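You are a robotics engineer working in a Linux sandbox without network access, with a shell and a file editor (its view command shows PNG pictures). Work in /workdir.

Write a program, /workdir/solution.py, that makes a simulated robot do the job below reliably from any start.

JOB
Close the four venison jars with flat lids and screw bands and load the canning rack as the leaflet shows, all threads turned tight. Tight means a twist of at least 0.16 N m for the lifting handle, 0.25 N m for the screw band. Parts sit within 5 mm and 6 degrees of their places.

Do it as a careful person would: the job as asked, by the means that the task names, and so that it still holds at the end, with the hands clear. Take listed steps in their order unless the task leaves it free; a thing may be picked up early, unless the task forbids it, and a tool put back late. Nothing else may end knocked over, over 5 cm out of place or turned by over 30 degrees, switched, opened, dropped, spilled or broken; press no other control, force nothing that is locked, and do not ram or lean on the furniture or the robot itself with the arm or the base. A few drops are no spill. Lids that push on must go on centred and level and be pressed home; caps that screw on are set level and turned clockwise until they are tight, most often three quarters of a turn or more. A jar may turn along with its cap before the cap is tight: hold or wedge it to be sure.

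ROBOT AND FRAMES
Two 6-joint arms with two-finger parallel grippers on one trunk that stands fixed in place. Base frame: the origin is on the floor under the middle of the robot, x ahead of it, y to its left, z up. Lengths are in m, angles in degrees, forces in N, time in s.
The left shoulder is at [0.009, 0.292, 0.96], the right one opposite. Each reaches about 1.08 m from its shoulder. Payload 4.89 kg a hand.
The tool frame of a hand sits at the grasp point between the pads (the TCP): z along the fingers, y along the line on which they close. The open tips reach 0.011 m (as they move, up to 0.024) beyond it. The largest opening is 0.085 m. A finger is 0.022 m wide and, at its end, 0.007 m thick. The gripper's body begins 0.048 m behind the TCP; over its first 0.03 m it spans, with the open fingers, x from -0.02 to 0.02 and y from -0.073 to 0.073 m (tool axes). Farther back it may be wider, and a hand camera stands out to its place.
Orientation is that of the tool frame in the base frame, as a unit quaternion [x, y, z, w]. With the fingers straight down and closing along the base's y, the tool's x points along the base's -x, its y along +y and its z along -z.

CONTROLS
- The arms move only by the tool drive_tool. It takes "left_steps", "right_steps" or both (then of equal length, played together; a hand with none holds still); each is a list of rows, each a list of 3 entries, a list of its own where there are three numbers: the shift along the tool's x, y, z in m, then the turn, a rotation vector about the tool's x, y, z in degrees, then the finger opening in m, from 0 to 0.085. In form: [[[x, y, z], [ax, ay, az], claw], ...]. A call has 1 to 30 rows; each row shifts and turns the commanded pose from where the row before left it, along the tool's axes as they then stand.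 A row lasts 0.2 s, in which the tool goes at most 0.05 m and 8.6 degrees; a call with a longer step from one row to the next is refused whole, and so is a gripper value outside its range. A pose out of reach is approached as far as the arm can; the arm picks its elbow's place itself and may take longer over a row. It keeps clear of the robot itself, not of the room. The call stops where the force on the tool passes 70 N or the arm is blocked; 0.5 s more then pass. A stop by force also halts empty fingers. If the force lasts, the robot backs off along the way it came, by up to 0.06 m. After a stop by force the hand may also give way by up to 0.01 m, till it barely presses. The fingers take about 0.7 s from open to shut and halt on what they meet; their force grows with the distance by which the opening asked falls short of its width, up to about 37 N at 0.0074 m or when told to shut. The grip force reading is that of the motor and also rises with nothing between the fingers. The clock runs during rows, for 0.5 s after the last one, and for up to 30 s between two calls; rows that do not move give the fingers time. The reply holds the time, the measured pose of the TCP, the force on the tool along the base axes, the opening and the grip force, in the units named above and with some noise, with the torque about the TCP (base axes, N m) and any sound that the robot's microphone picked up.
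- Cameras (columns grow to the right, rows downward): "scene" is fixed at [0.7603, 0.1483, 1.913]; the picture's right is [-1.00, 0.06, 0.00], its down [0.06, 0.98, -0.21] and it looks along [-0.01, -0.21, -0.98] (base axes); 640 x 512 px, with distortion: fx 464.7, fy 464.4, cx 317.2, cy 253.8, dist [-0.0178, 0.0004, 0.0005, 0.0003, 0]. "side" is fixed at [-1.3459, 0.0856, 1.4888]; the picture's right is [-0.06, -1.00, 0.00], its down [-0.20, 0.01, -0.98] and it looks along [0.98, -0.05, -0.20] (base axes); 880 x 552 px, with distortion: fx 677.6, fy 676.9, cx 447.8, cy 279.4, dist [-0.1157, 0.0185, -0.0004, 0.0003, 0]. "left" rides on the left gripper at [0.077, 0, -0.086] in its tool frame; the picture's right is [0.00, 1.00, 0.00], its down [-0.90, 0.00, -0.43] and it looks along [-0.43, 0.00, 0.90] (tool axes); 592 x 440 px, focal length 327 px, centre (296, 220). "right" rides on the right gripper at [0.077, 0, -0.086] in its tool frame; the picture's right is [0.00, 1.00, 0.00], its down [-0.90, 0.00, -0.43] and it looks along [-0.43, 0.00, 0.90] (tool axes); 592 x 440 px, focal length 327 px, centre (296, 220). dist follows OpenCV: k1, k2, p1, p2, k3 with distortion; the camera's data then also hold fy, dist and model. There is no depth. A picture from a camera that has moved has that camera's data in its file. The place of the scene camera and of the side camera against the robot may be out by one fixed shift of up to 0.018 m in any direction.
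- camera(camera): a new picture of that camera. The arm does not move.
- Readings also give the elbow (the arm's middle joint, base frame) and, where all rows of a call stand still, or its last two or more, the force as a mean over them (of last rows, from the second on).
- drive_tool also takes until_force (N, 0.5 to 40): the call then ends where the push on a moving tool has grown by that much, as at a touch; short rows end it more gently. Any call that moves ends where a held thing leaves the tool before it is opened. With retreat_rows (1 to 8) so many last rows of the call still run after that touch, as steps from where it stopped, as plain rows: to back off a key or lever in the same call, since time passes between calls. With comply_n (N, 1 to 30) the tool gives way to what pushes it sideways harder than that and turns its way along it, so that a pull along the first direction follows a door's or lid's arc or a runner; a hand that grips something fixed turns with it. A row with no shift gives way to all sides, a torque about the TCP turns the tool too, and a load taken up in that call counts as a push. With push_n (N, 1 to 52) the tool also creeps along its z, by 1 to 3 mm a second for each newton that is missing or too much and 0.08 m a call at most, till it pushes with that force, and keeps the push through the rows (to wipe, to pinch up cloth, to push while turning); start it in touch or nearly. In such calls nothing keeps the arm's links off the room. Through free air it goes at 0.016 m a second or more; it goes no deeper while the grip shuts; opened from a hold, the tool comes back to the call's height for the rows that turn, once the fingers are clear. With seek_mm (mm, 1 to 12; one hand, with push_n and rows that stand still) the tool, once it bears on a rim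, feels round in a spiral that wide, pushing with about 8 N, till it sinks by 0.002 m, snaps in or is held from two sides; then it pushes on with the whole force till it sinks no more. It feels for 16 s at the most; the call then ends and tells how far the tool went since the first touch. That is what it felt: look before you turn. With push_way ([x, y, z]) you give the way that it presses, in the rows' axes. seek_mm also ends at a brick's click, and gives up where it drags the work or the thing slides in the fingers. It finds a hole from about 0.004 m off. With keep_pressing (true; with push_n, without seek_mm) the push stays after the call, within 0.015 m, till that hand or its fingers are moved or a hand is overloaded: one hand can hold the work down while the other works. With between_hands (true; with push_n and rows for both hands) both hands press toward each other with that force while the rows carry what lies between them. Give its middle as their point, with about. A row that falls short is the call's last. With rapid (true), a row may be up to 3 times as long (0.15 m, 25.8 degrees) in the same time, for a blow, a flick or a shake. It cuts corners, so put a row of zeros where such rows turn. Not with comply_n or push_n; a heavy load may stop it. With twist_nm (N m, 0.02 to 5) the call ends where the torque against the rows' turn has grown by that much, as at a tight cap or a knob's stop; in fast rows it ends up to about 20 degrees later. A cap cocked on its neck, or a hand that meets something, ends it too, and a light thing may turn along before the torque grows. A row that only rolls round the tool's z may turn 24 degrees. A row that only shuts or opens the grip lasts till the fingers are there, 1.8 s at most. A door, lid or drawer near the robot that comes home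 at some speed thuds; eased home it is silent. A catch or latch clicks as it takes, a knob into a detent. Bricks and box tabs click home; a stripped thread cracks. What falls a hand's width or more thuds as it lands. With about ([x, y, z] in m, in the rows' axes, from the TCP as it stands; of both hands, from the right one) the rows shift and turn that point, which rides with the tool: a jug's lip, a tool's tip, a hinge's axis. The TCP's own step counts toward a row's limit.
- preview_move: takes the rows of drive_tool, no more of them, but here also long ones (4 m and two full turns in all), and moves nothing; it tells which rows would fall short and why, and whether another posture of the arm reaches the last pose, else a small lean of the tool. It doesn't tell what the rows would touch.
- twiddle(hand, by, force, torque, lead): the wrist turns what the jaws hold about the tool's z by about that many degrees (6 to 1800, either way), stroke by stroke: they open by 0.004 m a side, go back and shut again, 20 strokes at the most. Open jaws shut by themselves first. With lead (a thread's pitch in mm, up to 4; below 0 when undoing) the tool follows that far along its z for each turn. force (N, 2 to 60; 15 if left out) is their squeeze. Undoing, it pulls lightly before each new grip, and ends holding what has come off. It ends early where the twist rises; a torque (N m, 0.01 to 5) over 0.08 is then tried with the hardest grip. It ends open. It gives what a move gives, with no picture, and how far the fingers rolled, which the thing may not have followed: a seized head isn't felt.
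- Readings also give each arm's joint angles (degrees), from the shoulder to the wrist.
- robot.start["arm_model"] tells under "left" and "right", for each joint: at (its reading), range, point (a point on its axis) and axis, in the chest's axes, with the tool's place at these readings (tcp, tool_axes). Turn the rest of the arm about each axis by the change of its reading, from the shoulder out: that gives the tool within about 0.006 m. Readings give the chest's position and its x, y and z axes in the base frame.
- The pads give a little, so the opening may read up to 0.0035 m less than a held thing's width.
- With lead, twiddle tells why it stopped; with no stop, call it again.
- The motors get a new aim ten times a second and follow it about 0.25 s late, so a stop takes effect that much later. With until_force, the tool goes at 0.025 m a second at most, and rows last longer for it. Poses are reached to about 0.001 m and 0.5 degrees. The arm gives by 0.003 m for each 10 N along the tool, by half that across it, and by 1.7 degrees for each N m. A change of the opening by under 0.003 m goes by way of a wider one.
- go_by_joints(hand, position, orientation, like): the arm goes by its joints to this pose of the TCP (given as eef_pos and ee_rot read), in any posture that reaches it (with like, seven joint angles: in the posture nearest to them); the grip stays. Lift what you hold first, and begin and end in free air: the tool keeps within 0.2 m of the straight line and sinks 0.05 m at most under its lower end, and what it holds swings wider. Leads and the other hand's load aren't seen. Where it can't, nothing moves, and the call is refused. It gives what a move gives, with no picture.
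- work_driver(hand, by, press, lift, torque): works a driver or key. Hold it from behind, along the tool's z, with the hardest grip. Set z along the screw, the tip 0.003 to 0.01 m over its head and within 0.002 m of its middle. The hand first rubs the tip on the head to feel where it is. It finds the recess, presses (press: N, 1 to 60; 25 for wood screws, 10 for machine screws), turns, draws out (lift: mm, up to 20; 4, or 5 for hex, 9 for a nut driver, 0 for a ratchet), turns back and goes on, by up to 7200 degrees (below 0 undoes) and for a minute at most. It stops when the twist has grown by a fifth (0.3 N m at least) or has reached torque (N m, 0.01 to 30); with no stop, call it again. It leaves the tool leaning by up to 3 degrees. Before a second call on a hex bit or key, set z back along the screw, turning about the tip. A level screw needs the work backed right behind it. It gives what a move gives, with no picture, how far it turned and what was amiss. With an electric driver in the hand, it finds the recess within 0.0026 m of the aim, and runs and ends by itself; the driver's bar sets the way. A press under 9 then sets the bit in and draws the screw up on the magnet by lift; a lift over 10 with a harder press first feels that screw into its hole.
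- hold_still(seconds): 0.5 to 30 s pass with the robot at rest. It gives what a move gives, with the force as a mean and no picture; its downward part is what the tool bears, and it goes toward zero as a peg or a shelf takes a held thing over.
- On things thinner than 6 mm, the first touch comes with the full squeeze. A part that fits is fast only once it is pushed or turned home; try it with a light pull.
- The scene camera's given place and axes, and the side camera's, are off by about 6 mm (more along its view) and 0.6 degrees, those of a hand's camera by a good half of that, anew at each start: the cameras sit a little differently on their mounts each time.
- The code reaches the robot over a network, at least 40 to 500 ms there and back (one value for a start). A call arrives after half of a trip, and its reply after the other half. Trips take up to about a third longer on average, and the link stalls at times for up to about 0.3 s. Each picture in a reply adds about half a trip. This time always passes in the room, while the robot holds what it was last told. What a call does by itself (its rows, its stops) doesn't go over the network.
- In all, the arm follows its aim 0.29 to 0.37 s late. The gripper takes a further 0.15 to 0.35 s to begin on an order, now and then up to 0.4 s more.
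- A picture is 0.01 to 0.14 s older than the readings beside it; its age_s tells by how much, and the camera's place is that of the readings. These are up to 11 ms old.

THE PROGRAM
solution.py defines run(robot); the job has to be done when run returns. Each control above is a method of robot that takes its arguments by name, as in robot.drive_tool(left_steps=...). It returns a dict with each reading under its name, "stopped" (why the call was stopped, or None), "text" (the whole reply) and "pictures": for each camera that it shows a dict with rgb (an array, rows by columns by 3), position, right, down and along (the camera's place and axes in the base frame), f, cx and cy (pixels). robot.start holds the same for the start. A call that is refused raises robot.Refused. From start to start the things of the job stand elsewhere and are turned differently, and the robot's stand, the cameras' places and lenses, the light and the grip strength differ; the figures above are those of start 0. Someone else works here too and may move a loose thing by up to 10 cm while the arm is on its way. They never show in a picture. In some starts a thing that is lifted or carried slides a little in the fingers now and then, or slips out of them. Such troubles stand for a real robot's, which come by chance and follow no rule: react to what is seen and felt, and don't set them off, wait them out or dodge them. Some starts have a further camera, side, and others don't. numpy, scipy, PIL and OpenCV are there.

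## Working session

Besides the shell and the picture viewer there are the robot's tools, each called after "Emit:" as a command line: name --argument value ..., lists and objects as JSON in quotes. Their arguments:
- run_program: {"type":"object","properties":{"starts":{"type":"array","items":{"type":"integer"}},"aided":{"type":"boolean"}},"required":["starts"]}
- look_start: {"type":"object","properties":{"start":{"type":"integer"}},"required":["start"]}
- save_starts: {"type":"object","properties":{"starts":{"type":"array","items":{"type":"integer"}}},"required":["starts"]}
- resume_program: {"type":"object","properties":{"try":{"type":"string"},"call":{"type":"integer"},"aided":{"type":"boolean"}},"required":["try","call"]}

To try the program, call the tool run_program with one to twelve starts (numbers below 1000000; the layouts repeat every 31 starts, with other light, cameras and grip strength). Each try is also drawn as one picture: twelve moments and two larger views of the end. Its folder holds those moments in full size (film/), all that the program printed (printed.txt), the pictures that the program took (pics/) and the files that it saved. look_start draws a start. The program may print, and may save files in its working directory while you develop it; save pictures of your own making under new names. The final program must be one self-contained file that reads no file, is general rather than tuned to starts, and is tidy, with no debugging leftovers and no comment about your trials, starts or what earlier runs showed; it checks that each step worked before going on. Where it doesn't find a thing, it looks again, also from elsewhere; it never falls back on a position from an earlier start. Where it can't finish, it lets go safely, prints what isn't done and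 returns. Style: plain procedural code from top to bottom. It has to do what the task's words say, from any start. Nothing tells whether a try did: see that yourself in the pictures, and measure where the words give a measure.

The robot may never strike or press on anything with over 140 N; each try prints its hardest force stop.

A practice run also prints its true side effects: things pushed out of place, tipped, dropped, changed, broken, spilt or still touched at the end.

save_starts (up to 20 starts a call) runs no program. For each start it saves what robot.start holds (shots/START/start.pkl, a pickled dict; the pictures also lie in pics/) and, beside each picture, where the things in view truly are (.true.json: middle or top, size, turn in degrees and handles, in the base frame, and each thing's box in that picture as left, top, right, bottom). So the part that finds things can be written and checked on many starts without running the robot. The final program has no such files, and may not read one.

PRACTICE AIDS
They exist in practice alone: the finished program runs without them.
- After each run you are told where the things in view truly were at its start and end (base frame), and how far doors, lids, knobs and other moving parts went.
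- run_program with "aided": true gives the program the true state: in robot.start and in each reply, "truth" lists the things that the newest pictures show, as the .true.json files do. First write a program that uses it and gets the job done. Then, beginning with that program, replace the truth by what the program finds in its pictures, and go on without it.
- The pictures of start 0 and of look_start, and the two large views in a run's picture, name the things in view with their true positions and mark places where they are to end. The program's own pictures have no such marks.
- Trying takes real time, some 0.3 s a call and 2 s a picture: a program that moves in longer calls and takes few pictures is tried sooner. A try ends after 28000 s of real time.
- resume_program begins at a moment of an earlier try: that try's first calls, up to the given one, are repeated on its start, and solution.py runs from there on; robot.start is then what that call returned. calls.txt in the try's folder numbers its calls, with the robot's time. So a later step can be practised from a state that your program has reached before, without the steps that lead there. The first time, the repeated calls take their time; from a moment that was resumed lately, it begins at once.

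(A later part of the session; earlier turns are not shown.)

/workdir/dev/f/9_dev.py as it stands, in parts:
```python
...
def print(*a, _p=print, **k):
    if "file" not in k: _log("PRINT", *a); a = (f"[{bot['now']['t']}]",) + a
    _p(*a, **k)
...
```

```bash
cd /workdir; cat > dev/g/tw.py <<'E'
import sys,re,glob
for r in sys.argv[1:]:
  for d in sorted(glob.glob(f'/workdir/runs/{r}*')):
    L=open(d+'/log.txt').read().split('\n'); print('==',d.split('/')[-1]); out=''
    for l in L:
        if 'STEP' in l:
            if out: print(out)
            out=''
        m=re.search(r"#\d+ (\w+)<(\w+) \w+ \{.*?\} (\[.*?\]) F (\[.*?\]) M (\[.*?\]) w \S+ ?(.*)",l)
        if not m: continue
        f,g,p,F,M,s=m.groups(); p,F,M=eval(p),eval(F),eval(M)
        if g in('screw_band','tighten_band','screw_handle') and f in('roll','touch'):
            if not out: out=g[:9]
            out+= f" |{p[2]:.4f}" if f=='touch' else f" >{p[2]:.4f} F{F[2]:.0f} M{M[2]:.2f}{'*' if s else ''}"
    if out: print(out)
E
python dev/g/tw.py 024
```

```text
== 024_start2
screw_ban |1.0434 >1.0391 F17 M0.03 |1.0397 >1.0370 F18 M0.12
screw_ban |1.0432 >1.0390 F19 M0.06 |1.0397 >1.0363 F17 M0.06
screw_ban |1.0432 >1.0392 F16 M0.03 |1.0398 >1.0371 F19 M0.16
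screw_ban |1.0433 >1.0386 F18 M0.06 |1.0397 >1.0370 F19 M0.15
tighten_b |0.9681 >0.9654 F54 M0.31 |0.9683 >0.9653 F51 M0.38
tighten_b |0.9671 >0.9649 F52 M0.38 |0.9679 >0.9647 F52 M0.36
tighten_b |0.9672 >0.9652 F54 M0.30 |0.9672 >0.9649 F52 M0.31
tighten_b |0.9669 >0.9652 F52 M0.37 |0.9673 >0.9647 F53 M0.33
screw_han >1.0776 F8 M0.07 >1.0769 F6 M0.02 >1.0763 F8 M0.04 >1.0760 F8 M0.06 >1.0749 F9 M0.03 >1.0742 F0 M-0.17* >1.0741 F19 M0.21 >1.0741 F18 M0.23 >1.0740 F19 M0.23 >1.0739 F18 M0.24 >1.0739 F18 M0.27 >1.0738 F18 M0.26 >1.0735 F16 M0.76
== 024_start3
screw_ban |1.0435 >1.0391 F15 M0.06 |1.0398 >1.0371 F18 M0.15
screw_ban |1.0434 >1.0389 F18 M0.05 |1.0396 >1.0371 F17 M0.14
screw_ban |1.0432 >1.0384 F18 M0.06 |1.0398 >1.0372 F18 M0.12
screw_ban |1.0434 >1.0388 F17 M0.03 |1.0397 >1.0370 F18 M0.15
tighten_b |0.9681 >0.9655 F52 M0.30 |0.9666 >0.9648 F52 M0.35
tighten_b |0.9689 >0.9655 F53 M0.37 |0.9673 >0.9649 F52 M0.30 |0.9674 >0.9650 F53 M0.34
tighten_b |0.9680 >0.9654 F53 M0.32 |0.9680 >0.9653 F51 M0.27 |0.9665 >0.9650 F54 M0.34
tighten_b |0.9680 >0.9651 F51 M0.32 |0.9680 >0.9656 F52 M0.31
screw_han >1.0776 F8 M0.05 >1.0765 F7 M0.05 >1.0763 F9 M0.04 >1.0756 F7 M0.01 >1.0750 F8 M0.01 >1.0748 F1 M-0.21* >1.0747 F19 M0.22 >1.0747 F20 M0.23 >1.0746 F17 M0.28 >1.0746 F18 M0.27 >1.0745 F16 M0.27 >1.0745 F18 M0.57
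== 024_start4
screw_ban |1.0434 >1.0390 F18 M0.04 |1.0396 >1.0370 F18 M0.19
screw_ban |1.0435 >1.0391 F17 M0.00 |1.0395 >1.0369 F17 M0.14
screw_ban |1.0432 >1.0390 F19 M0.07 |1.0398 >1.0370 F19 M0.12
screw_ban |1.0434 >1.0390 F17 M0.07 |1.0395 >1.0369 F18 M0.09
tighten_b |0.9677 >0.9650 F52 M0.28 |0.9673 >0.9649 F52 M0.40
tighten_b |0.9665 >0.9649 F50 M0.27 |0.9677 >0.9653 F54 M0.28 |0.9681 >0.9655 F52 M0.27 |0.9670 >0.9646 F50 M0.31
tighten_b |0.9681 >0.9656 F50 M0.31 |0.9671 >0.9649 F52 M0.31
tighten_b |0.9681 >0.9652 F52 M0.32 |0.9664 >0.9646 F52 M0.34
screw_han >1.0773 F8 M0.05 >1.0764 F9 M0.07 >1.0752 F8 M0.06 >1.0747 F7 M0.01 >1.0747 F8 M0.04 >1.0743 F2 M-0.13* >1.0742 F20 M0.21 >1.0741 F18 M0.24 >1.0741 F18 M0.23 >1.0740 F18 M0.32
== 024_start6
screw_ban |1.0432 >1.0394 F16 M0.03 |1.0397 >1.0370 F18 M0.15
screw_ban |1.0434 >1.0390 F16 M0.03 |1.0396 >1.0370 F16 M0.10
screw_ban |1.0433 >1.0393 F17 M0.06 |1.0398 >1.0372 F19 M0.12
screw_ban |1.0433 >1.0392 F18 M0.03 |1.0396 >1.0369 F17 M0.14
tighten_b |0.9682 >0.9654 F52 M0.29 |0.9681 >0.9655 F50 M0.29 |0.9669 >0.9650 F52 M0.36
tighten_b |0.9679 >0.9653 F51 M0.31 |0.9666 >0.9650 F53 M0.25 |0.9683 >0.9653 F51 M0.30 |0.9681 >0.9656 F51 M0.35
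tighten_b |0.9682 >0.9657 F51 M0.26 |0.9680 >0.9654 F52 M0.27 |0.9668 >0.9649 F53 M0.27 |0.9681 >0.9654 F51 M0.31
tighten_b |0.9683 >0.9654 F53 M0.30 |0.9689 >0.9652 F53 M0.28 |0.9666 >0.9650 F52 M0.32
screw_han >1.0773 F10 M0.04 >1.0769 F8 M0.03 >1.0761 F8 M0.04 >1.0763 F7 M0.06 >1.0759 F6 M0.01 >1.0750 F1 M-0.16* >1.0750 F18 M0.19 >1.0749 F18 M0.25 >1.0749 F17 M0.30 >1.0749 F17 M0.28 >1.0749 F20 M0.33
```

```bash
cd /workdir; ls runs | tr '\n' ' '; ls dev dev/p; for r in 012 013 014 015 016 017 018; do for d in runs/${r}*; do echo "== $d $(wc -l < $d/printed.txt)"; done; done
```

```text
003_start0 004_start0 005_start0 006_start0 007_start0 008_start0 009_start0 010_start0 011_start0 012_start0 013_start0 014_start0 015_start0 016_start0 017_start0 018_start0 019_start2 020_start10 020_start3 020_start4 020_start5 020_start6 020_start7 020_start8 020_start9 021_start8 022_start8 023_start2 024_start2 024_start3 024_start4 024_start6 dev:
a.png
b.png
build.sh
coll.py
core.py
data.py
f
g
geo.py
kin.py
lib0.py
lib1.py
m0.png
m1.png
m2.png
m3.png
mkx.sh
mm.py
montage.py
off.py
p
q
summ.py
t1.py
t2.py
t3.py
t4.py
t5.py
t6.py
t7.py
t8.py

dev/p:
aided.py
motion.py
vision.py
x1.py
xl.py
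== runs/012_start0 46
== runs/013_start0 66
== runs/014_start0 24
== runs/015_start0 38
== runs/016_start0 41
== runs/017_start0 71
== runs/018_start0 52
```

```bash
cd /workdir; for r in 012 013 014 015 016; do d=runs/${r}_start0; echo "=== $d"; awk '/^def run/,0' $d/solution.py | cut -c1-170 | head -32; cut -c1-150 $d/printed.txt | head -22; done
```

```text
=== runs/012_start0
def run(robot):
    init(robot)
    h='right'
    t=np.array([0.657,-0.074,1.012]); w=0.047
    grip(h,0.072); sync(h); rep(h,'open')
    move(h,[0.657,-0.073,1.06]); 
    drive(h,[[[0,0,0],[0,0,-20],w]]*14); rep(h,'back')
    settle(h,[0.6575,-0.073,1.042]); rep(h,'above'); state(h,t)
    touch(h,np.array([0,0,-0.012]),5); rep(h,'touch')
    for f in (15,30,42,52):
        drive(h,[[[0,0,0],[0,0,0],w]]*10,push_n=f,keep_pressing=True); rep(h,'press')
        for i in range(3):
            r=drive(h,[[[0,0,0],[0,0,2],w]]*8,push_n=f,keep_pressing=True,twist_nm=0.5); rep(h,'turn')
            print('     mz',[still(0.5)[h+'_moment'][2] for k in range(4)])
            state(h,t)
            if r['stopped']: return
[241.0] open right p=[ 0.6573 -0.0731  1.0138] err=[0. 0. 0.] rot=[0. 0. 0.] F=[0.3, -0.6, 0.4] M=[-0.04, 0.02, -0.01] w=0.0728 g=0.1 q=[19.0, 27.3, 0
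[245.7] back right p=[ 0.6564 -0.0725  1.0567] err=[-0.6  0.5 -3.3] rot=[ 0.29 -0.22  0.24] F=[-0.3, 0.1, -0.1] M=[-0.02, 0.0, 0.0] w=0.047 g=0.1 q=[1
settled 1 [ 0.   0.2 -0.2]
[248.3] above right p=[ 0.6575 -0.0728  1.0418] err=[-1.1  0.6 -3.4] rot=[ 0.29 -0.22  0.24] F=[-0.7, -0.3, 0.5] M=[-0.01, 0.0, -0.02] w=0.047 g=0.0 q
      band ([0.657, -0.073, 1.008], -7.0, 0, [1.0, 1.016]) jar ([0.657, -0.073, 0.966], -49.0, 0, [0.92, 1.012]) rel 42.0 lid ([0.657, -0.073, 1.011],
[250.2] touch right p=[ 0.6575 -0.0726  1.0372] err=[-1.1  0.8  0. ] rot=[ 0.29 -0.22  0.24] F=[-1.0, -0.4, 1.3] M=[0.01, 0.0, 0.01] w=0.047 g=0.1 q=[
[253.0] press right p=[ 0.6575 -0.0725  1.0368] err=[-1.1  0.9 -0.4] rot=[ 0.38 -0.57  0.24] F=[-1.3, -1.1, 15.7] M=[-0.08, 0.11, 0.0] w=0.0476 g=3.2 
[255.4] turn right p=[ 0.6574 -0.0719  1.0369] err=[-1.2  1.5 -0.3] rot=[ 0.35 -0.46  0.46] F=[-0.6, -1.1, 15.0] M=[-0.04, 0.06, 0.13] w=0.0476 g=3.8 
     mz [0.06, 0.05, 0.06, 0.02]
      band ([0.657, -0.072, 1.008], -23.0, 0, [1.0, 1.016]) jar ([0.657, -0.072, 0.966], -65.0, 0, [0.92, 1.012]) rel 42.0 lid ([0.657, -0.072, 1.011]
[262.2] turn right p=[ 0.6574 -0.0721  1.037 ] err=[-1.2  1.3 -0.2] rot=[ 0.32 -0.47  0.27] F=[0.4, -0.8, 13.9] M=[-0.02, -0.01, 0.13] w=0.0476 g=2.5 
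     mz [0.05, 0.03, 0.03, 0.03]
      band ([0.657, -0.072, 1.008], -39.0, 0, [1.0, 1.016]) jar ([0.657, -0.072, 0.966], -80.0, 0, [0.92, 1.012]) rel 41.0 lid ([0.657, -0.072, 1.011]
[269.1] turn right p=[ 0.6577 -0.0719  1.0369] err=[-0.9  1.5 -0.3] rot=[ 0.49 -0.33  0.47] F=[-0.7, -0.6, 16.1] M=[0.0, 0.02, 0.11] w=0.0476 g=2.9 q=
     mz [0.06, 0.05, 0.04, 0.03]
      band ([0.658, -0.072, 1.008], -54.0, 0, [1.0, 1.016]) jar ([0.658, -0.072, 0.966], -96.0, 0, [0.92, 1.012]) rel 42.0 lid ([0.657, -0.071, 1.011]
[276.4] press right p=[ 0.6575 -0.0719  1.0364] err=[-1.1  1.5 -0.8] rot=[ 0.32 -0.63 -0.04] F=[-0.6, 0.0, 29.1] M=[0.05, 0.07, 0.02] w=0.0491 g=7.8 q
[278.8] turn right p=[ 0.6574 -0.0718  1.0364] err=[-1.2  1.6 -0.8] rot=[ 0.45 -0.76  0.69] F=[-1.5, -1.9, 29.6] M=[-0.03, 0.01, 0.18] w=0.0491 g=7.7 
     mz [0.15, 0.09, 0.06, 0.03]
      band ([0.658, -0.071, 1.008], -70.0, 0, [1.0, 1.016]) jar ([0.658, -0.071, 0.966], -111.0, 0, [0.92, 1.012]) rel 41.0 lid ([0.658, -0.071, 1.011
[286.0] turn right p=[ 0.6577 -0.0718  1.0362] err=[-0.9  1.6 -1. ] rot=[ 0.21 -0.94  0.52] F=[0.5, 1.0, 29.2] M=[-0.02, -0.03, 0.21] w=0.0491 g=8.6 q
     mz [0.12, 0.06, 0.04, 0.04]
=== runs/013_start0
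def run(robot):
    init(robot)
    h='right'; g='left'
    t=np.array([0.658,-0.072,1.012])
    if pose(h)[0][2]<1.03: grip(h,0.072)
    sync(h)
    move(h,[0.657,-0.073,1.09]); 
    R=down(90,55); p=np.array([t[0],t[1]-0.009,0.968])
    move(h,[0.657,-0.16,1.09],down(0),w=0.076); move(h,p-0.09*R[:,2]+[0,0,0.03],R); settle(h,p-0.06*R[:,2],R); rep(h,'pre')
    c,C=S['cmd'][h]; move(h,c+0.06*R[:,2],step=0.01,rest=2); rep(h,'in'); grip(h,0.0); still(); rep(h,'hold')
    move(g,[t[0],t[1],1.12],down(-70),w=0.072); settle(g,[t[0],t[1],1.05]); rep(g,'above'); state(g,t,'a')
    c,C=S['cmd'][g]; move(g,c-[0,0,0.028],step=0.01,rest=2); rep(g,'down'); grip(g,0.0); still(); rep(g,'grip');state(g,t,'b')
    snap('scene','sc')
    for i in range(14):
        r=drive(g,[[[0,0,0],[0,0,0.75],0.0]]*4); rep(g,'turn'); rep(h,'')
        print('     mz',[still(0.5)[g+'_moment'][2] for k in range(2)],[l for l in r['text'].split('\n') if 'sound' in l or 'hear' in l])
        state(g,t)
        if r['stopped']: return
settled 2 [ 0.8    -0.6509 -0.7146]
[254.2] pre right p=[ 0.6588 -0.1308  1.0017] err=[ 0.5     0.6965 -3.4583] rot=[ 0.23 -0.07  0.14] F=[0.6, -0.5, -0.9] M=[0.01, 0.01, -0.02] w=0.077 
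[256.5] in right p=[ 0.6579 -0.0828  0.968 ] err=[-0.4    -0.4526 -2.7438] rot=[ 0.23 -0.07  0.14] F=[-0.5, -0.8, 0.9] M=[0.01, -0.01, 0.02] w=0.077 g
[259.9] hold right p=[ 0.658  -0.0828  0.9681] err=[-0.3    -0.4526 -2.6438] rot=[ 0.31 -0.07  0.14] F=[0.8, 0.9, 0.1] M=[-0.01, -0.01, 0.03] w=0.0595
settled 2 [-1.1  0.3 -0.9]
[267.6] above left p=[ 0.6569 -0.0717  1.0491] err=[-0.4 -0.6 -1. ] rot=[-0.03  0.16  0.11] F=[-0.6, 0.6, 0.3] M=[-0.01, 0.0, 0.01] w=0.0721 g=0.2 q=[
      band ([0.658, -0.073, 1.008], -7.0, 0, [1.0, 1.016]) jar ([0.658, -0.073, 0.966], -49.0, 0, [0.92, 1.012]) rel 42.0
[269.5] down left p=[ 0.6571 -0.071   1.022 ] err=[-0.2  0.1 -0.1] rot=[-0.03  0.16  0.11] F=[0.3, 0.1, 0.6] M=[-0.02, 0.0, 0.03] w=0.0721 g=0.2 q=[29
[272.6] grip left p=[ 0.6571 -0.0709  1.0223] err=[-0.2  0.2  0.2] rot=[-0.03  0.16 -0.05] F=[-0.5, -0.5, 3.2] M=[-0.04, -0.02, 0.09] w=0.0618 g=36.8 
      band ([0.658, -0.073, 1.008], -7.0, 0, [1.0, 1.016]) jar ([0.658, -0.073, 0.966], -49.0, 0, [0.92, 1.012]) rel 42.0
[274.5] turn left p=[ 0.6573 -0.0709  1.0223] err=[-0.   0.2  0.2] rot=[-0.09  0.07  0.57] F=[-0.1, -0.4, 3.8] M=[0.06, -0.01, 0.37] w=0.0618 g=36.7 q
[274.5]  right p=[ 0.6578 -0.0825  0.9681] err=[-0.5    -0.1526 -2.6438] rot=[ 0.23 -0.06 -0.58] F=[0.2, 0.2, 0.4] M=[-0.05, 0.0, -0.46] w=0.0595 g=36
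     mz [0.29, 0.21] []
      band ([0.658, -0.073, 1.008], -10.0, 0, [1.0, 1.016]) jar ([0.658, -0.073, 0.966], -50.0, 0, [0.92, 1.012]) rel 40.0
[278.4] turn left p=[ 0.6574 -0.071   1.0223] err=[0.1 0.1 0.2] rot=[-0.09  0.07  1.37] F=[-0.1, -0.8, 4.3] M=[0.02, -0.12, 0.63] w=0.0618 g=37.2 q=[2
[278.4]  right p=[ 0.6578 -0.0825  0.9681] err=[-0.5    -0.1526 -2.6438] rot=[ 0.2  -0.09 -1.05] F=[-0.1, 0.5, -0.7] M=[-0.02, 0.09, -0.67] w=0.0595 g
     mz [0.59, 0.59] []
      band ([0.658, -0.073, 1.008], -12.0, 0, [1.0, 1.016]) jar ([0.658, -0.073, 0.966], -50.0, 0, [0.92, 1.012]) rel 38.0
[282.2] turn left p=[ 0.6576 -0.0707  1.0222] err=[0.3 0.4 0.1] rot=[-0.16 -0.02  1.66] F=[-0.3, 0.7, 2.8] M=[0.01, -0.06, 0.79] w=0.0623 g=36.9 q=[29
[282.2]  right p=[ 0.6579 -0.0826  0.9681] err=[-0.4    -0.2526 -2.6438] rot=[ 0.27 -0.09 -1.23] F=[-0.7, 0.6, 0.3] M=[-0.08, 0.01, -0.81] w=0.0595 g=
     mz [0.68, 0.56] []
      band ([0.658, -0.073, 1.008], -13.0, 0, [1.0, 1.016]) jar ([0.658, -0.073, 0.966], -50.0, 0, [0.92, 1.012]) rel 37.0
=== runs/014_start0
def run(robot):
    init(robot)
    h='left'
    r=snap('scene','sc'); H=things(r,'lifting handle')[0]; print(H); K=things(r,'canning rack')[0]; print(K)
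    c=np.array(H['centre']); az=H['yaw']-90; u=np.array([np.cos(np.radians(az)),np.sin(np.radians(az)),0])
    T=c-0.051*u
    p0=pose(h)[0]; move(h,[p0[0],p0[1],1.15],w=0.085)
    R0=down(az,45); R=R0@Rz(180)
    low=(0.0198+0.011)*0.7071
    p=T-0.006*u; p[2]=0.9165+low
    move(h,p-0.16*R[:,2]+[0,0,0.03],R0); rep(h,'a')
    drive(h,[[[0,0,0],[0,0,-20],0.08]]*9); rep(h,'rolled')
    settle(h,p-0.06*R[:,2],R); rep(h,'pre'); snap(h,'h0')
    settle(h,p+[0,0,0.015],R); snap(h,'h1')
    c0,C=S['cmd'][h]; move(h,c0-[0,0,0.015],step=0.005,rest=2); rep(h,'down')
    grip(h,0.0); rep(h,'grip'); r=snap(h,'h2'); pt(r,'handle')
    c0,C=S['cmd'][h]; move(h,c0+[0,0,0.2],step=0.03); rep(h,'up'); r=snap(h,'h3'); pt(r,'handle')
    drive(h,[[[0,0,0],[0,0,15],0.0]]*12); rep(h,'rolled'); r=snap(h,'h4'); pt(r,'handle')
    k=np.array(K['centre']); k[2]=1.15
    settle(h,k-0.006*u); r=snap(h,'h5'); pt(r,'handle'); rep(h)
    q,Q=cam_to('right',k+[-0.09,-0.13,0.0],k-[0,0,0.1]); move('right',q,Q,rest=2); rep('right'); r=snap('right','h6'); pt(r,'handle')
    k[2]=1.098
    settle(h,k-0.006*u); r=snap(h,'h7'); pt(r,'handle'); rep(h)
    q,Q=cam_to('right',k+[-0.09,-0.09,-0.02],k-[0,0,0.12]); move('right',q,Q,rest=2); rep('right'); r=snap('right','h8'); pt(r,'handle')
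{'name': 'lifting handle', 'centre': [0.716, 0.136, 0.923], 'size': [0.056, 0.018, 0.12], 'yaw': 43.0, 'tilt': 90, 'foot_top_z': [0.914, 0.932]}
{'name': 'canning rack', 'centre': [0.657, -0.008, 0.938], 'size': [0.208, 0.208, 0.049], 'yaw': -45.0, 'tilt': 0, 'foot_top_z': [0.914, 0.963]}
[93.7] a left p=[0.5991 0.2581 1.081 ] err=[-0.8668 -2.3304 -0.4158] rot=[0.34 0.39 0.11] F=[0.9, -0.1, 0.6] M=[0.04, -0.03, 0.03] w=0.0852 g=0.1 q=[-
[96.5] rolled left p=[0.6001 0.2588 1.0812] err=[ 0.1332 -1.6304 -0.2158] rot=[0.19 0.06 0.12] F=[-0.1, 0.0, 0.4] M=[0.02, -0.02, 0.03] w=0.0805 g=0.0
settled 2 [ 0.1086 -0.2159  0.2949]
[100.5] pre left p=[0.6483 0.2085 0.981 ] err=[-1.2741 -1.4476 -1.0153] rot=[0.25 0.04 0.26] F=[0.5, -0.3, 0.0] M=[-0.02, -0.01, 0.01] w=0.0805 g=0.2 
settled 2 [ 0.0739 -0.6872 -0.1787]
[107.7] down left p=[0.6772 0.1783 0.9377] err=[-1.3044 -0.2486 -1.3147] rot=[0.19 0.06 0.12] F=[-0.2, 0.4, 0.1] M=[0.05, -0.01, 0.02] w=0.0805 g=0.1 
[109.9] grip left p=[0.6772 0.1783 0.9378] err=[-1.3044 -0.2486 -1.2147] rot=[ 0.11 -0.02  0.23] F=[-0.1, 0.6, 0.2] M=[0.0, -0.02, 0.01] w=0.0559 g=36
     {'name': 'lifting handle', 'centre': [0.717, 0.136, 0.923], 'size': [0.056, 0.018, 0.12], 'yaw': 43.0, 'tilt': 90, 'foot_top_z': [0.914, 0.932]}
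[112.4] up left p=[0.6786 0.179  1.1378] err=[ 0.0956  0.4514 -1.2147] rot=[0.17 0.12 0.26] F=[0.0, 0.2, -0.7] M=[0.0, 0.03, 0.01] w=0.0559 g=36.6 q=[
     {'name': 'lifting handle', 'centre': [0.718, 0.137, 1.123], 'size': [0.056, 0.018, 0.12], 'yaw': 43.0, 'tilt': 90, 'foot_top_z': [1.114, 1.132]}
[115.7] rolled left p=[0.6782 0.1771 1.1373] err=[-0.3044 -1.4486 -1.7147] rot=[-0.06  0.34  0.35] F=[-0.3, 0.0, -1.2] M=[0.02, -0.01, -0.02] w=0.0559
     {'name': 'lifting handle', 'centre': [0.688, 0.167, 1.079], 'size': [0.056, 0.018, 0.12], 'yaw': -137.0, 'tilt': 0, 'foot_top_z': [1.019, 1.14]}
settled 2 [ 0.092   0.0119 -0.1   ]
     {'name': 'lifting handle', 'centre': [0.663, -0.014, 1.092], 'size': [0.056, 0.018, 0.12], 'yaw': -137.0, 'tilt': 0, 'foot_top_z': [1.032, 1.152]
[121.3]  left p=[ 0.653  -0.0036  1.1499] err=[ 0.668  -0.4525 -1.4   ] rot=[-0.07  0.41 -0.18] F=[-0.5, 0.1, -0.5] M=[0.04, 0.0, 0.0] w=0.0559 g=36.3
[124.3]  right p=[ 0.6309 -0.0478  1.1184] err=[ 0.6988 -1.0906 -0.0303] rot=[ 0.16  0.29 -0.16] F=[1.3, 0.4, 0.0] M=[0.01, 0.03, 0.0] w=0.0851 g=0.1 
     {'name': 'lifting handle', 'centre': [0.663, -0.014, 1.092], 'size': [0.056, 0.018, 0.12], 'yaw': -137.0, 'tilt': 0, 'foot_top_z': [1.032, 1.152]
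settled 2 [0.092  0.3119 0.6   ]
     {'name': 'lifting handle', 'centre': [0.661, -0.016, 1.04], 'size': [0.056, 0.018, 0.12], 'yaw': -138.0, 'tilt': 3, 'foot_top_z': [0.979, 1.102]}
[129.3]  left p=[ 0.653  -0.0033  1.0986] err=[ 1.068   7.1475 11.6   ] rot=[-1.83  2.51 -1.59] F=[7.8, 18.8, 27.1] M=[-0.8, 1.78, -1.0] w=0.0559 g=37
=== runs/015_start0
def run(robot):
    init(robot)
    h='left'; S['w'][h]=0.0
    az=-47; u=np.array([np.cos(np.radians(az)),np.sin(np.radians(az)),0]); v=np.array([-u[1],u[0],0])
    k=np.array([0.657,-0.008,1.087])-0.0146*u
    settle(h,k+[0,0,0.02]); r=snap(h,'k0'); pt(r,'handle')
    for e in (0.005*v,0.0035*v,0.0025*v,0.0015*v,0*v,-0.0015*v,-0.0025*v,-0.0035*v,0.0015*u,-0.0015*u,0.003*u,-0.003*u):
        settle(h,k+e); p=pose(h)[0]; c0=S['cmd'][h][0].copy()
        touch(h,np.array([0,0,-0.022]),3,step=0.001); rep(h,f'touch {e*1000}'); r=snap(h,'k%d'%(S['r']['t'])); pt(r,'handle')
        move(h,c0)
settled 2 [-0.2428 -0.3778 -0.1   ]
     {'name': 'lifting handle', 'centre': [0.659, -0.011, 1.047], 'size': [0.056, 0.018, 0.12], 'yaw': -137.0, 'tilt': 3, 'foot_top_z': [0.987, 1.107]
settled 2 [ 0.2004 -0.6878 -0.2   ]
[133.1] touch [3.6568 3.41   0.    ] left p=[0.6506 0.0054 1.0831] err=[ 0.0016 -0.651   0.    ] rot=[ 0.04 -0.18  0.02] F=[-0.5, 0.3, 0.7] M=[-0.03, 
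     {'name': 'lifting handle', 'centre': [0.663, -0.008, 1.023], 'size': [0.056, 0.018, 0.12], 'yaw': -137.0, 'tilt': 3, 'foot_top_z': [0.963, 1.084]
settled 0 [ 0.1974 -0.2648  0.2   ]
[137.5] touch [2.5597 2.387  0.    ] left p=[0.6491 0.005  1.0831] err=[-0.5026 -0.0648  0.    ] rot=[0. 0. 0.] F=[0.3, -0.1, 0.8] M=[0.0, 0.01, 0.0] 
     {'name': 'lifting handle', 'centre': [0.662, -0.009, 1.023], 'size': [0.056, 0.018, 0.12], 'yaw': -137.0, 'tilt': 3, 'foot_top_z': [0.963, 1.084]
settled 2 [-0.2712 -0.2828  0.    ]
[145.5] touch [1.8284 1.705  0.    ] left p=[0.6475 0.005  1.0832] err=[-0.5848 -0.031   0.    ] rot=[ 0.05 -0.14  0.06] F=[0.2, 0.6, 0.9] M=[0.0, -0.
     {'name': 'lifting handle', 'centre': [0.66, -0.009, 1.023], 'size': [0.056, 0.018, 0.12], 'yaw': -137.0, 'tilt': 3, 'foot_top_z': [0.963, 1.084]}
settled 2 [-0.2399 -1.1008 -0.2   ]
[153.2] touch [1.097 1.023 0.   ] left p=[0.6478 0.0035 1.0831] err=[-0.1594  0.197   0.    ] rot=[-0.06 -0.14 -0.02] F=[-0.1, 0.1, 0.3] M=[-0.01, -0.
     {'name': 'lifting handle', 'centre': [0.66, -0.01, 1.023], 'size': [0.056, 0.018, 0.12], 'yaw': -137.0, 'tilt': 3, 'foot_top_z': [0.963, 1.084]}
settled 0 [-0.0428 -0.1778 -0.1   ]
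[157.7] touch [0. 0. 0.] left p=[0.6458 0.0026 1.0834] err=[-1.2428 -0.0778  0.    ] rot=[ 0.05 -0.14  0.06] F=[-0.1, -0.7, -0.4] M=[0.03, -0.04, -0.0
     {'name': 'lifting handle', 'centre': [0.658, -0.011, 1.023], 'size': [0.056, 0.018, 0.12], 'yaw': -137.0, 'tilt': 3, 'foot_top_z': [0.963, 1.084]
settled 2 [-0.0458 -0.3548 -0.1   ]
[164.4] touch [-1.097 -1.023 -0.   ] left p=[0.646  0.0012 1.0832] err=[-0.2374  0.3357  0.    ] rot=[ 0.05 -0.14  0.06] F=[0.4, 0.0, 1.0] M=[0.02, -0
     {'name': 'lifting handle', 'centre': [0.658, -0.013, 1.023], 'size': [0.056, 0.018, 0.12], 'yaw': -137.0, 'tilt': 3, 'foot_top_z': [0.963, 1.084]
settled 2 [ 0.4856 -0.5728 -0.4   ]
[172.3] touch [-1.8284 -1.705  -0.    ] left p=[0.6449 0.0004 1.0831] err=[-0.5578 -1.0911  0.    ] rot=[0. 0. 0.] F=[-0.6, 0.3, 1.4] M=[0.05, 0.05, 0
=== runs/016_start0
def run(robot):
    init(robot)
    h='left'; S['w'][h]=0.0
    az=-47; u=np.array([np.cos(np.radians(az)),np.sin(np.radians(az)),0]); v=np.array([-u[1],u[0],0])
    c,C=S['cmd'][h]
    move(h,c+0.003*u,Rot.from_rotvec(v*np.radians(3)).as_matrix()@C,rest=2); r=snap(h,'k0'); pt(r,'handle'); rep(h)
    H=things(r,'lifting handle')[0]
    k=pose(h)[0]+np.array([0.657,-0.008,1.027])-H['centre']
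    for e in (0*v,0.001*v,0.002*v,0.003*v,-0.001*v,-0.002*v,-0.003*v,0.001*u,0.002*u,0.003*u,-0.001*u,-0.002*u,-0.003*u):
        settle(h,k+e); p=pose(h)[0]; c0=S['cmd'][h][0].copy()
        touch(h,np.array([0,0,-0.022]),3,step=0.001); q=(pose(h)[0]-k)*1000; print('off u,v,z',round(q@u,1),round(q@v,1),round(q[2],1)); r=snap(h,'k%d'%(S['r']['t'])); pt
        move(h,c0)
     {'name': 'lifting handle', 'centre': [0.658, -0.009, 1.027], 'size': [0.056, 0.018, 0.12], 'yaw': -137.0, 'tilt': 0, 'foot_top_z': [0.967, 1.087]
[210.6]  left p=[0.6472 0.0017 1.0874] err=[-0.846  -1.4059  0.1   ] rot=[ 0.22 -0.13  0.07] F=[1.2, -0.4, -0.9] M=[0.03, -0.02, 0.01] w=0.056 g=36.4 
settled 2 [0.4 0.1 0. ]
off u,v,z -0.5 0.5 -13.9
     {'name': 'lifting handle', 'centre': [0.657, -0.008, 1.013], 'size': [0.056, 0.018, 0.12], 'yaw': -137.0, 'tilt': 0, 'foot_top_z': [0.953, 1.073]
settled 2 [0.0686 0.418  0.3   ]
off u,v,z -0.2 1.4 -3.5
     {'name': 'lifting handle', 'centre': [0.657, -0.007, 1.023], 'size': [0.056, 0.018, 0.12], 'yaw': -137.0, 'tilt': 1, 'foot_top_z': [0.963, 1.083]
settled 2 [-0.2627  0.436   0.4   ]
off u,v,z 0.0 1.9 -3.7
     {'name': 'lifting handle', 'centre': [0.658, -0.007, 1.023], 'size': [0.056, 0.018, 0.12], 'yaw': -137.0, 'tilt': 1, 'foot_top_z': [0.963, 1.083]
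settled 2 [ 0.8059 -0.246   0.4   ]
off u,v,z -0.4 3.0 -3.5
     {'name': 'lifting handle', 'centre': [0.658, -0.006, 1.023], 'size': [0.056, 0.018, 0.12], 'yaw': -137.0, 'tilt': 1, 'foot_top_z': [0.963, 1.083]
settled 2 [-0.3686 -0.018  -0.1   ]
off u,v,z -1.1 -1.0 -13.8
     {'name': 'lifting handle', 'centre': [0.655, -0.009, 1.013], 'size': [0.056, 0.018, 0.12], 'yaw': -137.0, 'tilt': 0, 'foot_top_z': [0.953, 1.073]
settled 2 [-0.3373 -0.536   0.1   ]
off u,v,z 1.5 -2.5 -3.6
     {'name': 'lifting handle', 'centre': [0.655, -0.011, 1.023], 'size': [0.056, 0.018, 0.12], 'yaw': -137.0, 'tilt': 1, 'foot_top_z': [0.963, 1.083]
settled 2 [0.5941 0.046  0.    ]
off u,v,z 0.4 -2.0 -5.7
```

```bash
cd /workdir; python - <<'E'
import re
for r in ('012','013','018'):
    print('==',r)
    for l in open(f'runs/{r}_start0/printed.txt').read().split('\n')[(22 if r!='018' else 0):]:
        l=re.sub(r'err=.*?F=','F=',l); l=re.sub(r' q=.*','',l); l=re.sub(r'\(\[[^]]*\], ','(',l); l=re.sub(r', 0, \[[^]]*\]','',l)
        if r=='013' and ' right p' in l: continue
        print(l[:125])
E
awk '/^def run/,0' runs/018_start0/solution.py | cut -c1-190
```

```text
== 012
      band (-86.0) jar (-126.0) rel 40.0 lid (-63.0) (-45.0)
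[292.9] turn right p=[ 0.6576 -0.072   1.0362] F=[0.4, 0.1, 31.5] M=[-0.08, -0.09, 0.17] w=0.0497 g=8.9
     mz [0.08, 0.07, 0.04, 0.0]
      band (-102.0) jar (-142.0) rel 40.0 lid (-79.0) (-45.0)
[300.2] press right p=[ 0.6575 -0.072   1.036 ] F=[-1.7, 0.3, 43.6] M=[-0.06, 0.04, -0.04] w=0.0497 g=13.2
[303.8] turn right p=[ 0.6575 -0.0719  1.036 ] F=[-2.1, -1.9, 41.0] M=[-0.15, 0.05, 0.29] w=0.0497 g=12.7
     mz [0.18, 0.11, 0.08, 0.01]
      band (-117.0) jar (-157.0) rel 40.0 lid (-94.0) (-45.0)
[311.0] turn right p=[ 0.6579 -0.0719  1.036 ] F=[1.3, 0.4, 42.8] M=[-0.23, 0.01, 0.3] w=0.0497 g=13.7
     mz [0.12, 0.07, 0.06, 0.01]
      band (-133.0) jar (-172.0) rel 39.0 lid (-110.0) (-45.0)
[318.7] turn right p=[ 0.658 -0.072  1.036] F=[0.3, 0.1, 43.5] M=[-0.26, 0.07, 0.3] w=0.0497 g=12.6
     mz [0.15, 0.09, 0.09, 0.06]
      band (-149.0) jar (172.0) rel 39.0 lid (-126.0) (-45.0)
[326.0] press right p=[ 0.658  -0.072   1.0357] F=[-1.4, -0.1, 51.2] M=[-0.35, 0.1, 0.01] w=0.0501 g=16.2
[329.2] turn right p=[ 0.6584 -0.0723  1.0357] F=[-1.3, -1.6, 51.6] M=[-0.25, 0.2, 0.34] w=0.0507 g=17.4
     mz [0.16, 0.1, 0.12, 0.05]
      band (-165.0) jar (157.0) rel 38.0 lid (-141.0) (-45.0)
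[336.9] turn right p=[ 0.6585 -0.0723  1.0356] F=[1.7, -1.5, 52.8] M=[-0.35, 0.28, 0.4] w=0.0507 g=17.5
     mz [0.21, 0.14, 0.07, 0.08]
      band (179.0) jar (141.0) rel 38.0 lid (-157.0) (-45.0)
[344.6] turn right p=[ 0.6577 -0.0722  1.0356] F=[-1.5, -3.2, 51.7] M=[-0.07, 0.23, 0.36] w=0.0507 g=16.6
     mz [0.2, 0.13, 0.08, 0.07]
      band (163.0) jar (126.0) rel 37.0 lid (-172.0) (-45.0)

== 013
[286.2] turn left p=[ 0.658  -0.0706  1.022 ] F=[0.4, 0.1, 0.3] M=[0.02, -0.03, 0.7] w=0.0623 g=37.1
     mz [0.65, 0.41] []
      band (-14.0) jar (-50.0) rel 36.0
[290.1] turn left p=[ 0.6579 -0.071   1.022 ] F=[0.3, 1.1, -1.2] M=[0.04, -0.01, 0.58] w=0.0623 g=36.6
     mz [0.44, 0.44] []
      band (-14.0) jar (-50.0) rel 36.0
[294.1] turn left p=[ 0.6579 -0.0708  1.0219] F=[0.9, 0.2, 1.0] M=[0.01, 0.03, 0.43] w=0.0613 g=37.0
     mz [0.4, 0.38] []
      band (-14.0) jar (-50.0) rel 36.0
[298.0] turn left p=[ 0.6581 -0.0707  1.022 ] F=[0.0, -0.4, 0.5] M=[-0.03, -0.07, 0.36] w=0.0612 g=34.6
     mz [0.2, 0.32] []
      band (-14.0) jar (-50.0) rel 36.0
[301.9] turn left p=[ 0.6579 -0.0703  1.022 ] F=[3.6, -0.3, 1.1] M=[0.02, -0.01, 0.66] w=0.0609 g=34.4
     mz [0.7, 0.42] []
      band (-15.0) jar (-50.0) rel 35.0
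[305.8] turn left p=[ 0.6584 -0.0703  1.0222] F=[0.8, -0.1, 1.3] M=[0.01, 0.1, 0.92] w=0.0609 g=34.6
     mz [0.88, 0.67] []
      band (-16.0) jar (-51.0) rel 35.0
[309.7] turn left p=[ 0.6584 -0.0705  1.0222] F=[2.3, -0.4, 0.6] M=[0.01, 0.05, 0.92] w=0.0609 g=34.9
     mz [0.74, 0.82] []
      band (-19.0) jar (-53.0) rel 34.0
[313.6] turn left p=[ 0.6582 -0.0708  1.0221] F=[4.7, -1.0, -0.1] M=[-0.02, -0.22, 0.98] w=0.0613 g=34.4
     mz [0.74, 0.94] []
      band (-21.0) jar (-56.0) rel 35.0
[317.4] turn left p=[ 0.6581 -0.0712  1.0219] F=[4.7, -1.5, 1.4] M=[-0.01, -0.05, 1.1] w=0.0613 g=34.9
     mz [1.16, 0.93] []
      band (-23.0) jar (-57.0) rel 34.0
[321.4] turn left p=[ 0.6583 -0.0699  1.0221] F=[6.0, -1.4, -0.1] M=[-0.05, -0.06, 1.04] w=0.0617 g=36.1
     mz [1.02, 0.87] []
      band (-24.0) jar (-57.0) rel 33.0
[325.2] turn left p=[ 0.6586 -0.0703  1.022 ] F=[5.0, 0.0, 0.2] M=[-0.07, -0.17, 0.8] w=0.0619 g=37.3
     mz [0.49, 0.7] []
      band (-23.0) jar (-56.0) rel 33.0

== 018
settled 2 [ 0.2  0.7 -0.7]
[322.6]  left p=[ 0.6571 -0.0076  1.0726] F=[-1.9, 1.8, 1.3] M=[0.03, 0.04, 0.01] w=0.0177 g=36.6
settled 2 [ 0.5  0.  -0.4]
[333.9] regrip left p=[ 0.6575 -0.0069  1.0725] F=[-1.0, 0.3, -0.1] M=[0.0, 0.0, 0.0] w=0.018 g=37.0
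[339.5] turn left p=[ 0.6563 -0.008   1.0719] F=[-3.7, -0.9, 5.7] M=[0.04, 0.08, 0.04] w=0.018 g=36.5
     {'name': 'canning rack', 'centre': [0.657, -0.007, 0.938], 'size': [0.208, 0.208, 0.049], 'yaw': -45.0, 'tilt': 0, 'foot
     {'name': 'lifting handle', 'centre': [0.657, -0.007, 1.01], 'size': [0.056, 0.018, 0.12], 'yaw': 43.0, 'tilt': 0, 'foot_
settled 2 [ 0.6  -0.55 -0.4 ]
[351.0] regrip left p=[ 0.6571 -0.0075  1.0722] F=[-1.9, 1.4, 0.4] M=[-0.02, 0.03, 0.03] w=0.0181 g=37.2
[356.4] turn left p=[ 0.6569 -0.0076  1.0719] F=[0.0, 0.2, 1.1] M=[-0.02, 0.03, -0.18] w=0.0181 g=37.3
     {'name': 'canning rack', 'centre': [0.657, -0.007, 0.938], 'size': [0.208, 0.208, 0.049], 'yaw': -45.0, 'tilt': 0, 'foot
     {'name': 'lifting handle', 'centre': [0.657, -0.008, 1.009], 'size': [0.056, 0.018, 0.12], 'yaw': -121.0, 'tilt': 0, 'fo
[358.1] turn left p=[ 0.6568 -0.0075  1.0718] F=[-1.2, 0.5, 20.8] M=[0.1, 0.24, 0.19] w=0.0181 g=36.9
     {'name': 'canning rack', 'centre': [0.657, -0.007, 0.938], 'size': [0.208, 0.208, 0.049], 'yaw': -45.0, 'tilt': 0, 'foot
     {'name': 'lifting handle', 'centre': [0.657, -0.007, 1.009], 'size': [0.056, 0.018, 0.12], 'yaw': -122.0, 'tilt': 0, 'fo
[]
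[359.8] turn left p=[ 0.6568 -0.0075  1.0718] F=[0.4, 0.7, 20.6] M=[0.11, 0.27, 0.2] w=0.0181 g=37.3
     {'name': 'canning rack', 'centre': [0.657, -0.007, 0.938], 'size': [0.208, 0.208, 0.049], 'yaw': -45.0, 'tilt': 0, 'foot
     {'name': 'lifting handle', 'centre': [0.657, -0.007, 1.009], 'size': [0.056, 0.018, 0.12], 'yaw': -124.0, 'tilt': 0, 'fo
[]
[361.5] turn left p=[ 0.6568 -0.0075  1.0717] F=[-0.6, 0.8, 22.1] M=[0.12, 0.27, 0.23] w=0.0181 g=37.2
     {'name': 'canning rack', 'centre': [0.657, -0.007, 0.938], 'size': [0.208, 0.208, 0.049], 'yaw': -45.0, 'tilt': 0, 'foot
     {'name': 'lifting handle', 'centre': [0.657, -0.007, 1.009], 'size': [0.056, 0.018, 0.12], 'yaw': -126.0, 'tilt': 0, 'fo
[]
[363.2] turn left p=[ 0.6569 -0.0075  1.0717] F=[-1.4, -0.1, 20.0] M=[0.17, 0.02, 0.25] w=0.0181 g=36.8
     {'name': 'canning rack', 'centre': [0.657, -0.007, 0.938], 'size': [0.208, 0.208, 0.049], 'yaw': -45.0, 'tilt': 0, 'foot
     {'name': 'lifting handle', 'centre': [0.657, -0.007, 1.009], 'size': [0.056, 0.018, 0.12], 'yaw': -128.0, 'tilt': 0, 'fo
[]
[365.0] turn left p=[ 0.6568 -0.0075  1.0717] F=[-1.4, 0.0, 19.3] M=[0.09, 0.24, 0.28] w=0.0181 g=36.4
     {'name': 'canning rack', 'centre': [0.657, -0.007, 0.938], 'size': [0.208, 0.208, 0.049], 'yaw': -45.0, 'tilt': 0, 'foot
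     {'name': 'lifting handle', 'centre': [0.657, -0.007, 1.009], 'size': [0.056, 0.018, 0.12], 'yaw': -130.0, 'tilt': 0, 'fo
[]
[366.7] turn left p=[ 0.6568 -0.0075  1.0717] F=[-0.2, 0.3, 21.2] M=[0.11, 0.26, 0.29] w=0.0181 g=36.7
     {'name': 'canning rack', 'centre': [0.657, -0.007, 0.938], 'size': [0.208, 0.208, 0.049], 'yaw': -45.0, 'tilt': 0, 'foot
     {'name': 'lifting handle', 'centre': [0.657, -0.007, 1.009], 'size': [0.056, 0.018, 0.12], 'yaw': -132.0, 'tilt': 0, 'fo
[]
[368.4] turn left p=[ 0.6568 -0.0075  1.0717] F=[0.2, 0.1, 19.1] M=[0.11, 0.22, 0.3] w=0.0181 g=37.1
     {'name': 'canning rack', 'centre': [0.657, -0.007, 0.938], 'size': [0.208, 0.208, 0.049], 'yaw': -45.0, 'tilt': 0, 'foot
     {'name': 'lifting handle', 'centre': [0.657, -0.007, 1.009], 'size': [0.056, 0.018, 0.12], 'yaw': -134.0, 'tilt': 0, 'fo
[]
[370.1] turn left p=[ 0.6568 -0.0075  1.0716] F=[0.0, 0.1, 21.2] M=[0.12, 0.25, 0.33] w=0.0181 g=36.9
     {'name': 'canning rack', 'centre': [0.657, -0.007, 0.938], 'size': [0.208, 0.208, 0.049], 'yaw': -45.0, 'tilt': 0, 'foot
     {'name': 'lifting handle', 'centre': [0.657, -0.007, 1.009], 'size': [0.056, 0.018, 0.12], 'yaw': -136.0, 'tilt': 0, 'fo
[]
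[371.8] turn left p=[ 0.6568 -0.0074  1.0716] F=[0.0, 0.0, 19.8] M=[0.1, 0.22, 0.61] w=0.0181 g=37.1
     {'name': 'canning rack', 'centre': [0.657, -0.007, 0.938], 'size': [0.208, 0.208, 0.049], 'yaw': -45.0, 'tilt': 0, 'foot
     {'name': 'lifting handle', 'centre': [0.657, -0.007, 1.009], 'size': [0.056, 0.018, 0.12], 'yaw': -137.0, 'tilt': 0, 'fo
[]
[373.6] turn left p=[ 0.6568 -0.0075  1.0715] F=[-0.6, 0.3, 19.8] M=[0.05, 0.16, 1.03] w=0.0184 g=36.7
     {'name': 'canning rack', 'centre': [0.657, -0.007, 0.938], 'size': [0.208, 0.208, 0.049], 'yaw': -45.0, 'tilt': 0, 'foot
     {'name': 'lifting handle', 'centre': [0.657, -0.007, 1.009], 'size': [0.056, 0.018, 0.12], 'yaw': -137.0, 'tilt': 0, 'fo
[]

def run(robot):
    init(robot)
    h='left'; S['w'][h]=0.0
    k=np.array([0.657,-0.0075,1.073])
    grip(h,0.075); sync(h); settle(h,k); drive(h,[[[0,0,0],[0,0,18],0.075]]*9); grip(h,0); rep(h)
    for s in range(9):
        sync(h); grip(h,0.075); drive(h,[[[0,0,0],[0,0,-20],0.075]]*9); sync(h); settle(h,k); grip(h,0); rep(h,'regrip'); p0=pose(h)[0]
        r=drive(h,[[[0,0,0],[0,0,7.5],0]]*24,push_n=6,twist_nm=0.12); rep(h,'turn'); r2=snap(h,'e'); pt(r2,'handle','rack')
        if r['stopped']: break
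        k[:2]=(p0+pose(h)[0])[:2]/2; k[2]-=0.0006
    sync(h)
    for i in range(10):
        r=drive(h,[[[0,0,0],[0,0,0.5],0]]*4,push_n=20); rep(h,'turn'); r2=snap(h,'e'); pt(r2,'handle','rack'); print([l for l in r['text'].split('\n') if 'sound' in l or 'hear' in l])
```

```bash
cd /workdir; grep "STEP" runs/024_start6/log.txt | tail -7 | cut -c1-80; head -3 runs/024_start6/calls.txt | cut -c1-150; grep -n "camera" runs/024_start6/calls.txt | tail -14 | cut -c1-100; ls runs/024_start6/*tighten*.pkl; grep look runs/024_start6/log.txt | tail -14
```

```text
[949.1 1012] STEP #501 screwing a band on 3 [3, 3, 3, 2] loose boha
[1066.2 1132] STEP #559 tightening a band 0 [3, 3, 3, 3] loose boha
[1143.5 1215] STEP #600 tightening a band 1 [4, 3, 3, 3] loose boha
[1234.7 1343] STEP #648 tightening a band 2 [4, 4, 3, 3] loose boha
[1332.5 1427] STEP #702 tightening a band 3 [4, 4, 4, 3] loose boha
[1402.2 1483] STEP #738 fitting the handle None [4, 4, 4, 4] loose boha
[1465.1 1532] STEP #771 fitting the handle None [4, 4, 4, 4] loose bo
1 2.9 s drive_tool
2 5.3 s drive_tool
3 5.4 s camera
530:530 1012.2 s camera
538:538 1022.5 s camera
561:561 1072.3 s camera
602:602 1147.0 s camera
650:650 1238.4 s camera
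704:704 1336.3 s camera
741:741 1410.9 s camera
743:743 1414.7 s camera
746:746 1423.2 s camera
754:754 1434.1 s camera
760:760 1446.4 s camera
763:763 1453.9 s camera
771:771 1465.2 s camera
774:774 1472.0 s camera
runs/024_start6/v104_right_tightenband.pkl
runs/024_start6/v105_right_tightenband.pkl
runs/024_start6/v106_right_tightenband.pkl
runs/024_start6/v107_right_tightenband.pkl
[1012.1 1084] look v102_right_insert
[1022.5 1095] look v103_right_cover
[1072.3 1134] look v104_right_tightenband
[1146.9 1218] look v105_right_tightenband
[1238.3 1347] look v106_right_tightenband
[1336.2 1429] look v107_right_tightenband
[1410.9 1487] look v108_left_checkrack
[1414.6 1490] look v109_left_checkrack
[1423.2 1496] look v110_left_pick
[1434.0 1503] look v111_left_pick
[1446.4 1513] look v112_left_sethandle
[1453.8 1520] look v113_left_insert
[1465.1 1531] look v114_left_sethandle
[1471.9 1536] look v115_left_screwhandle
```

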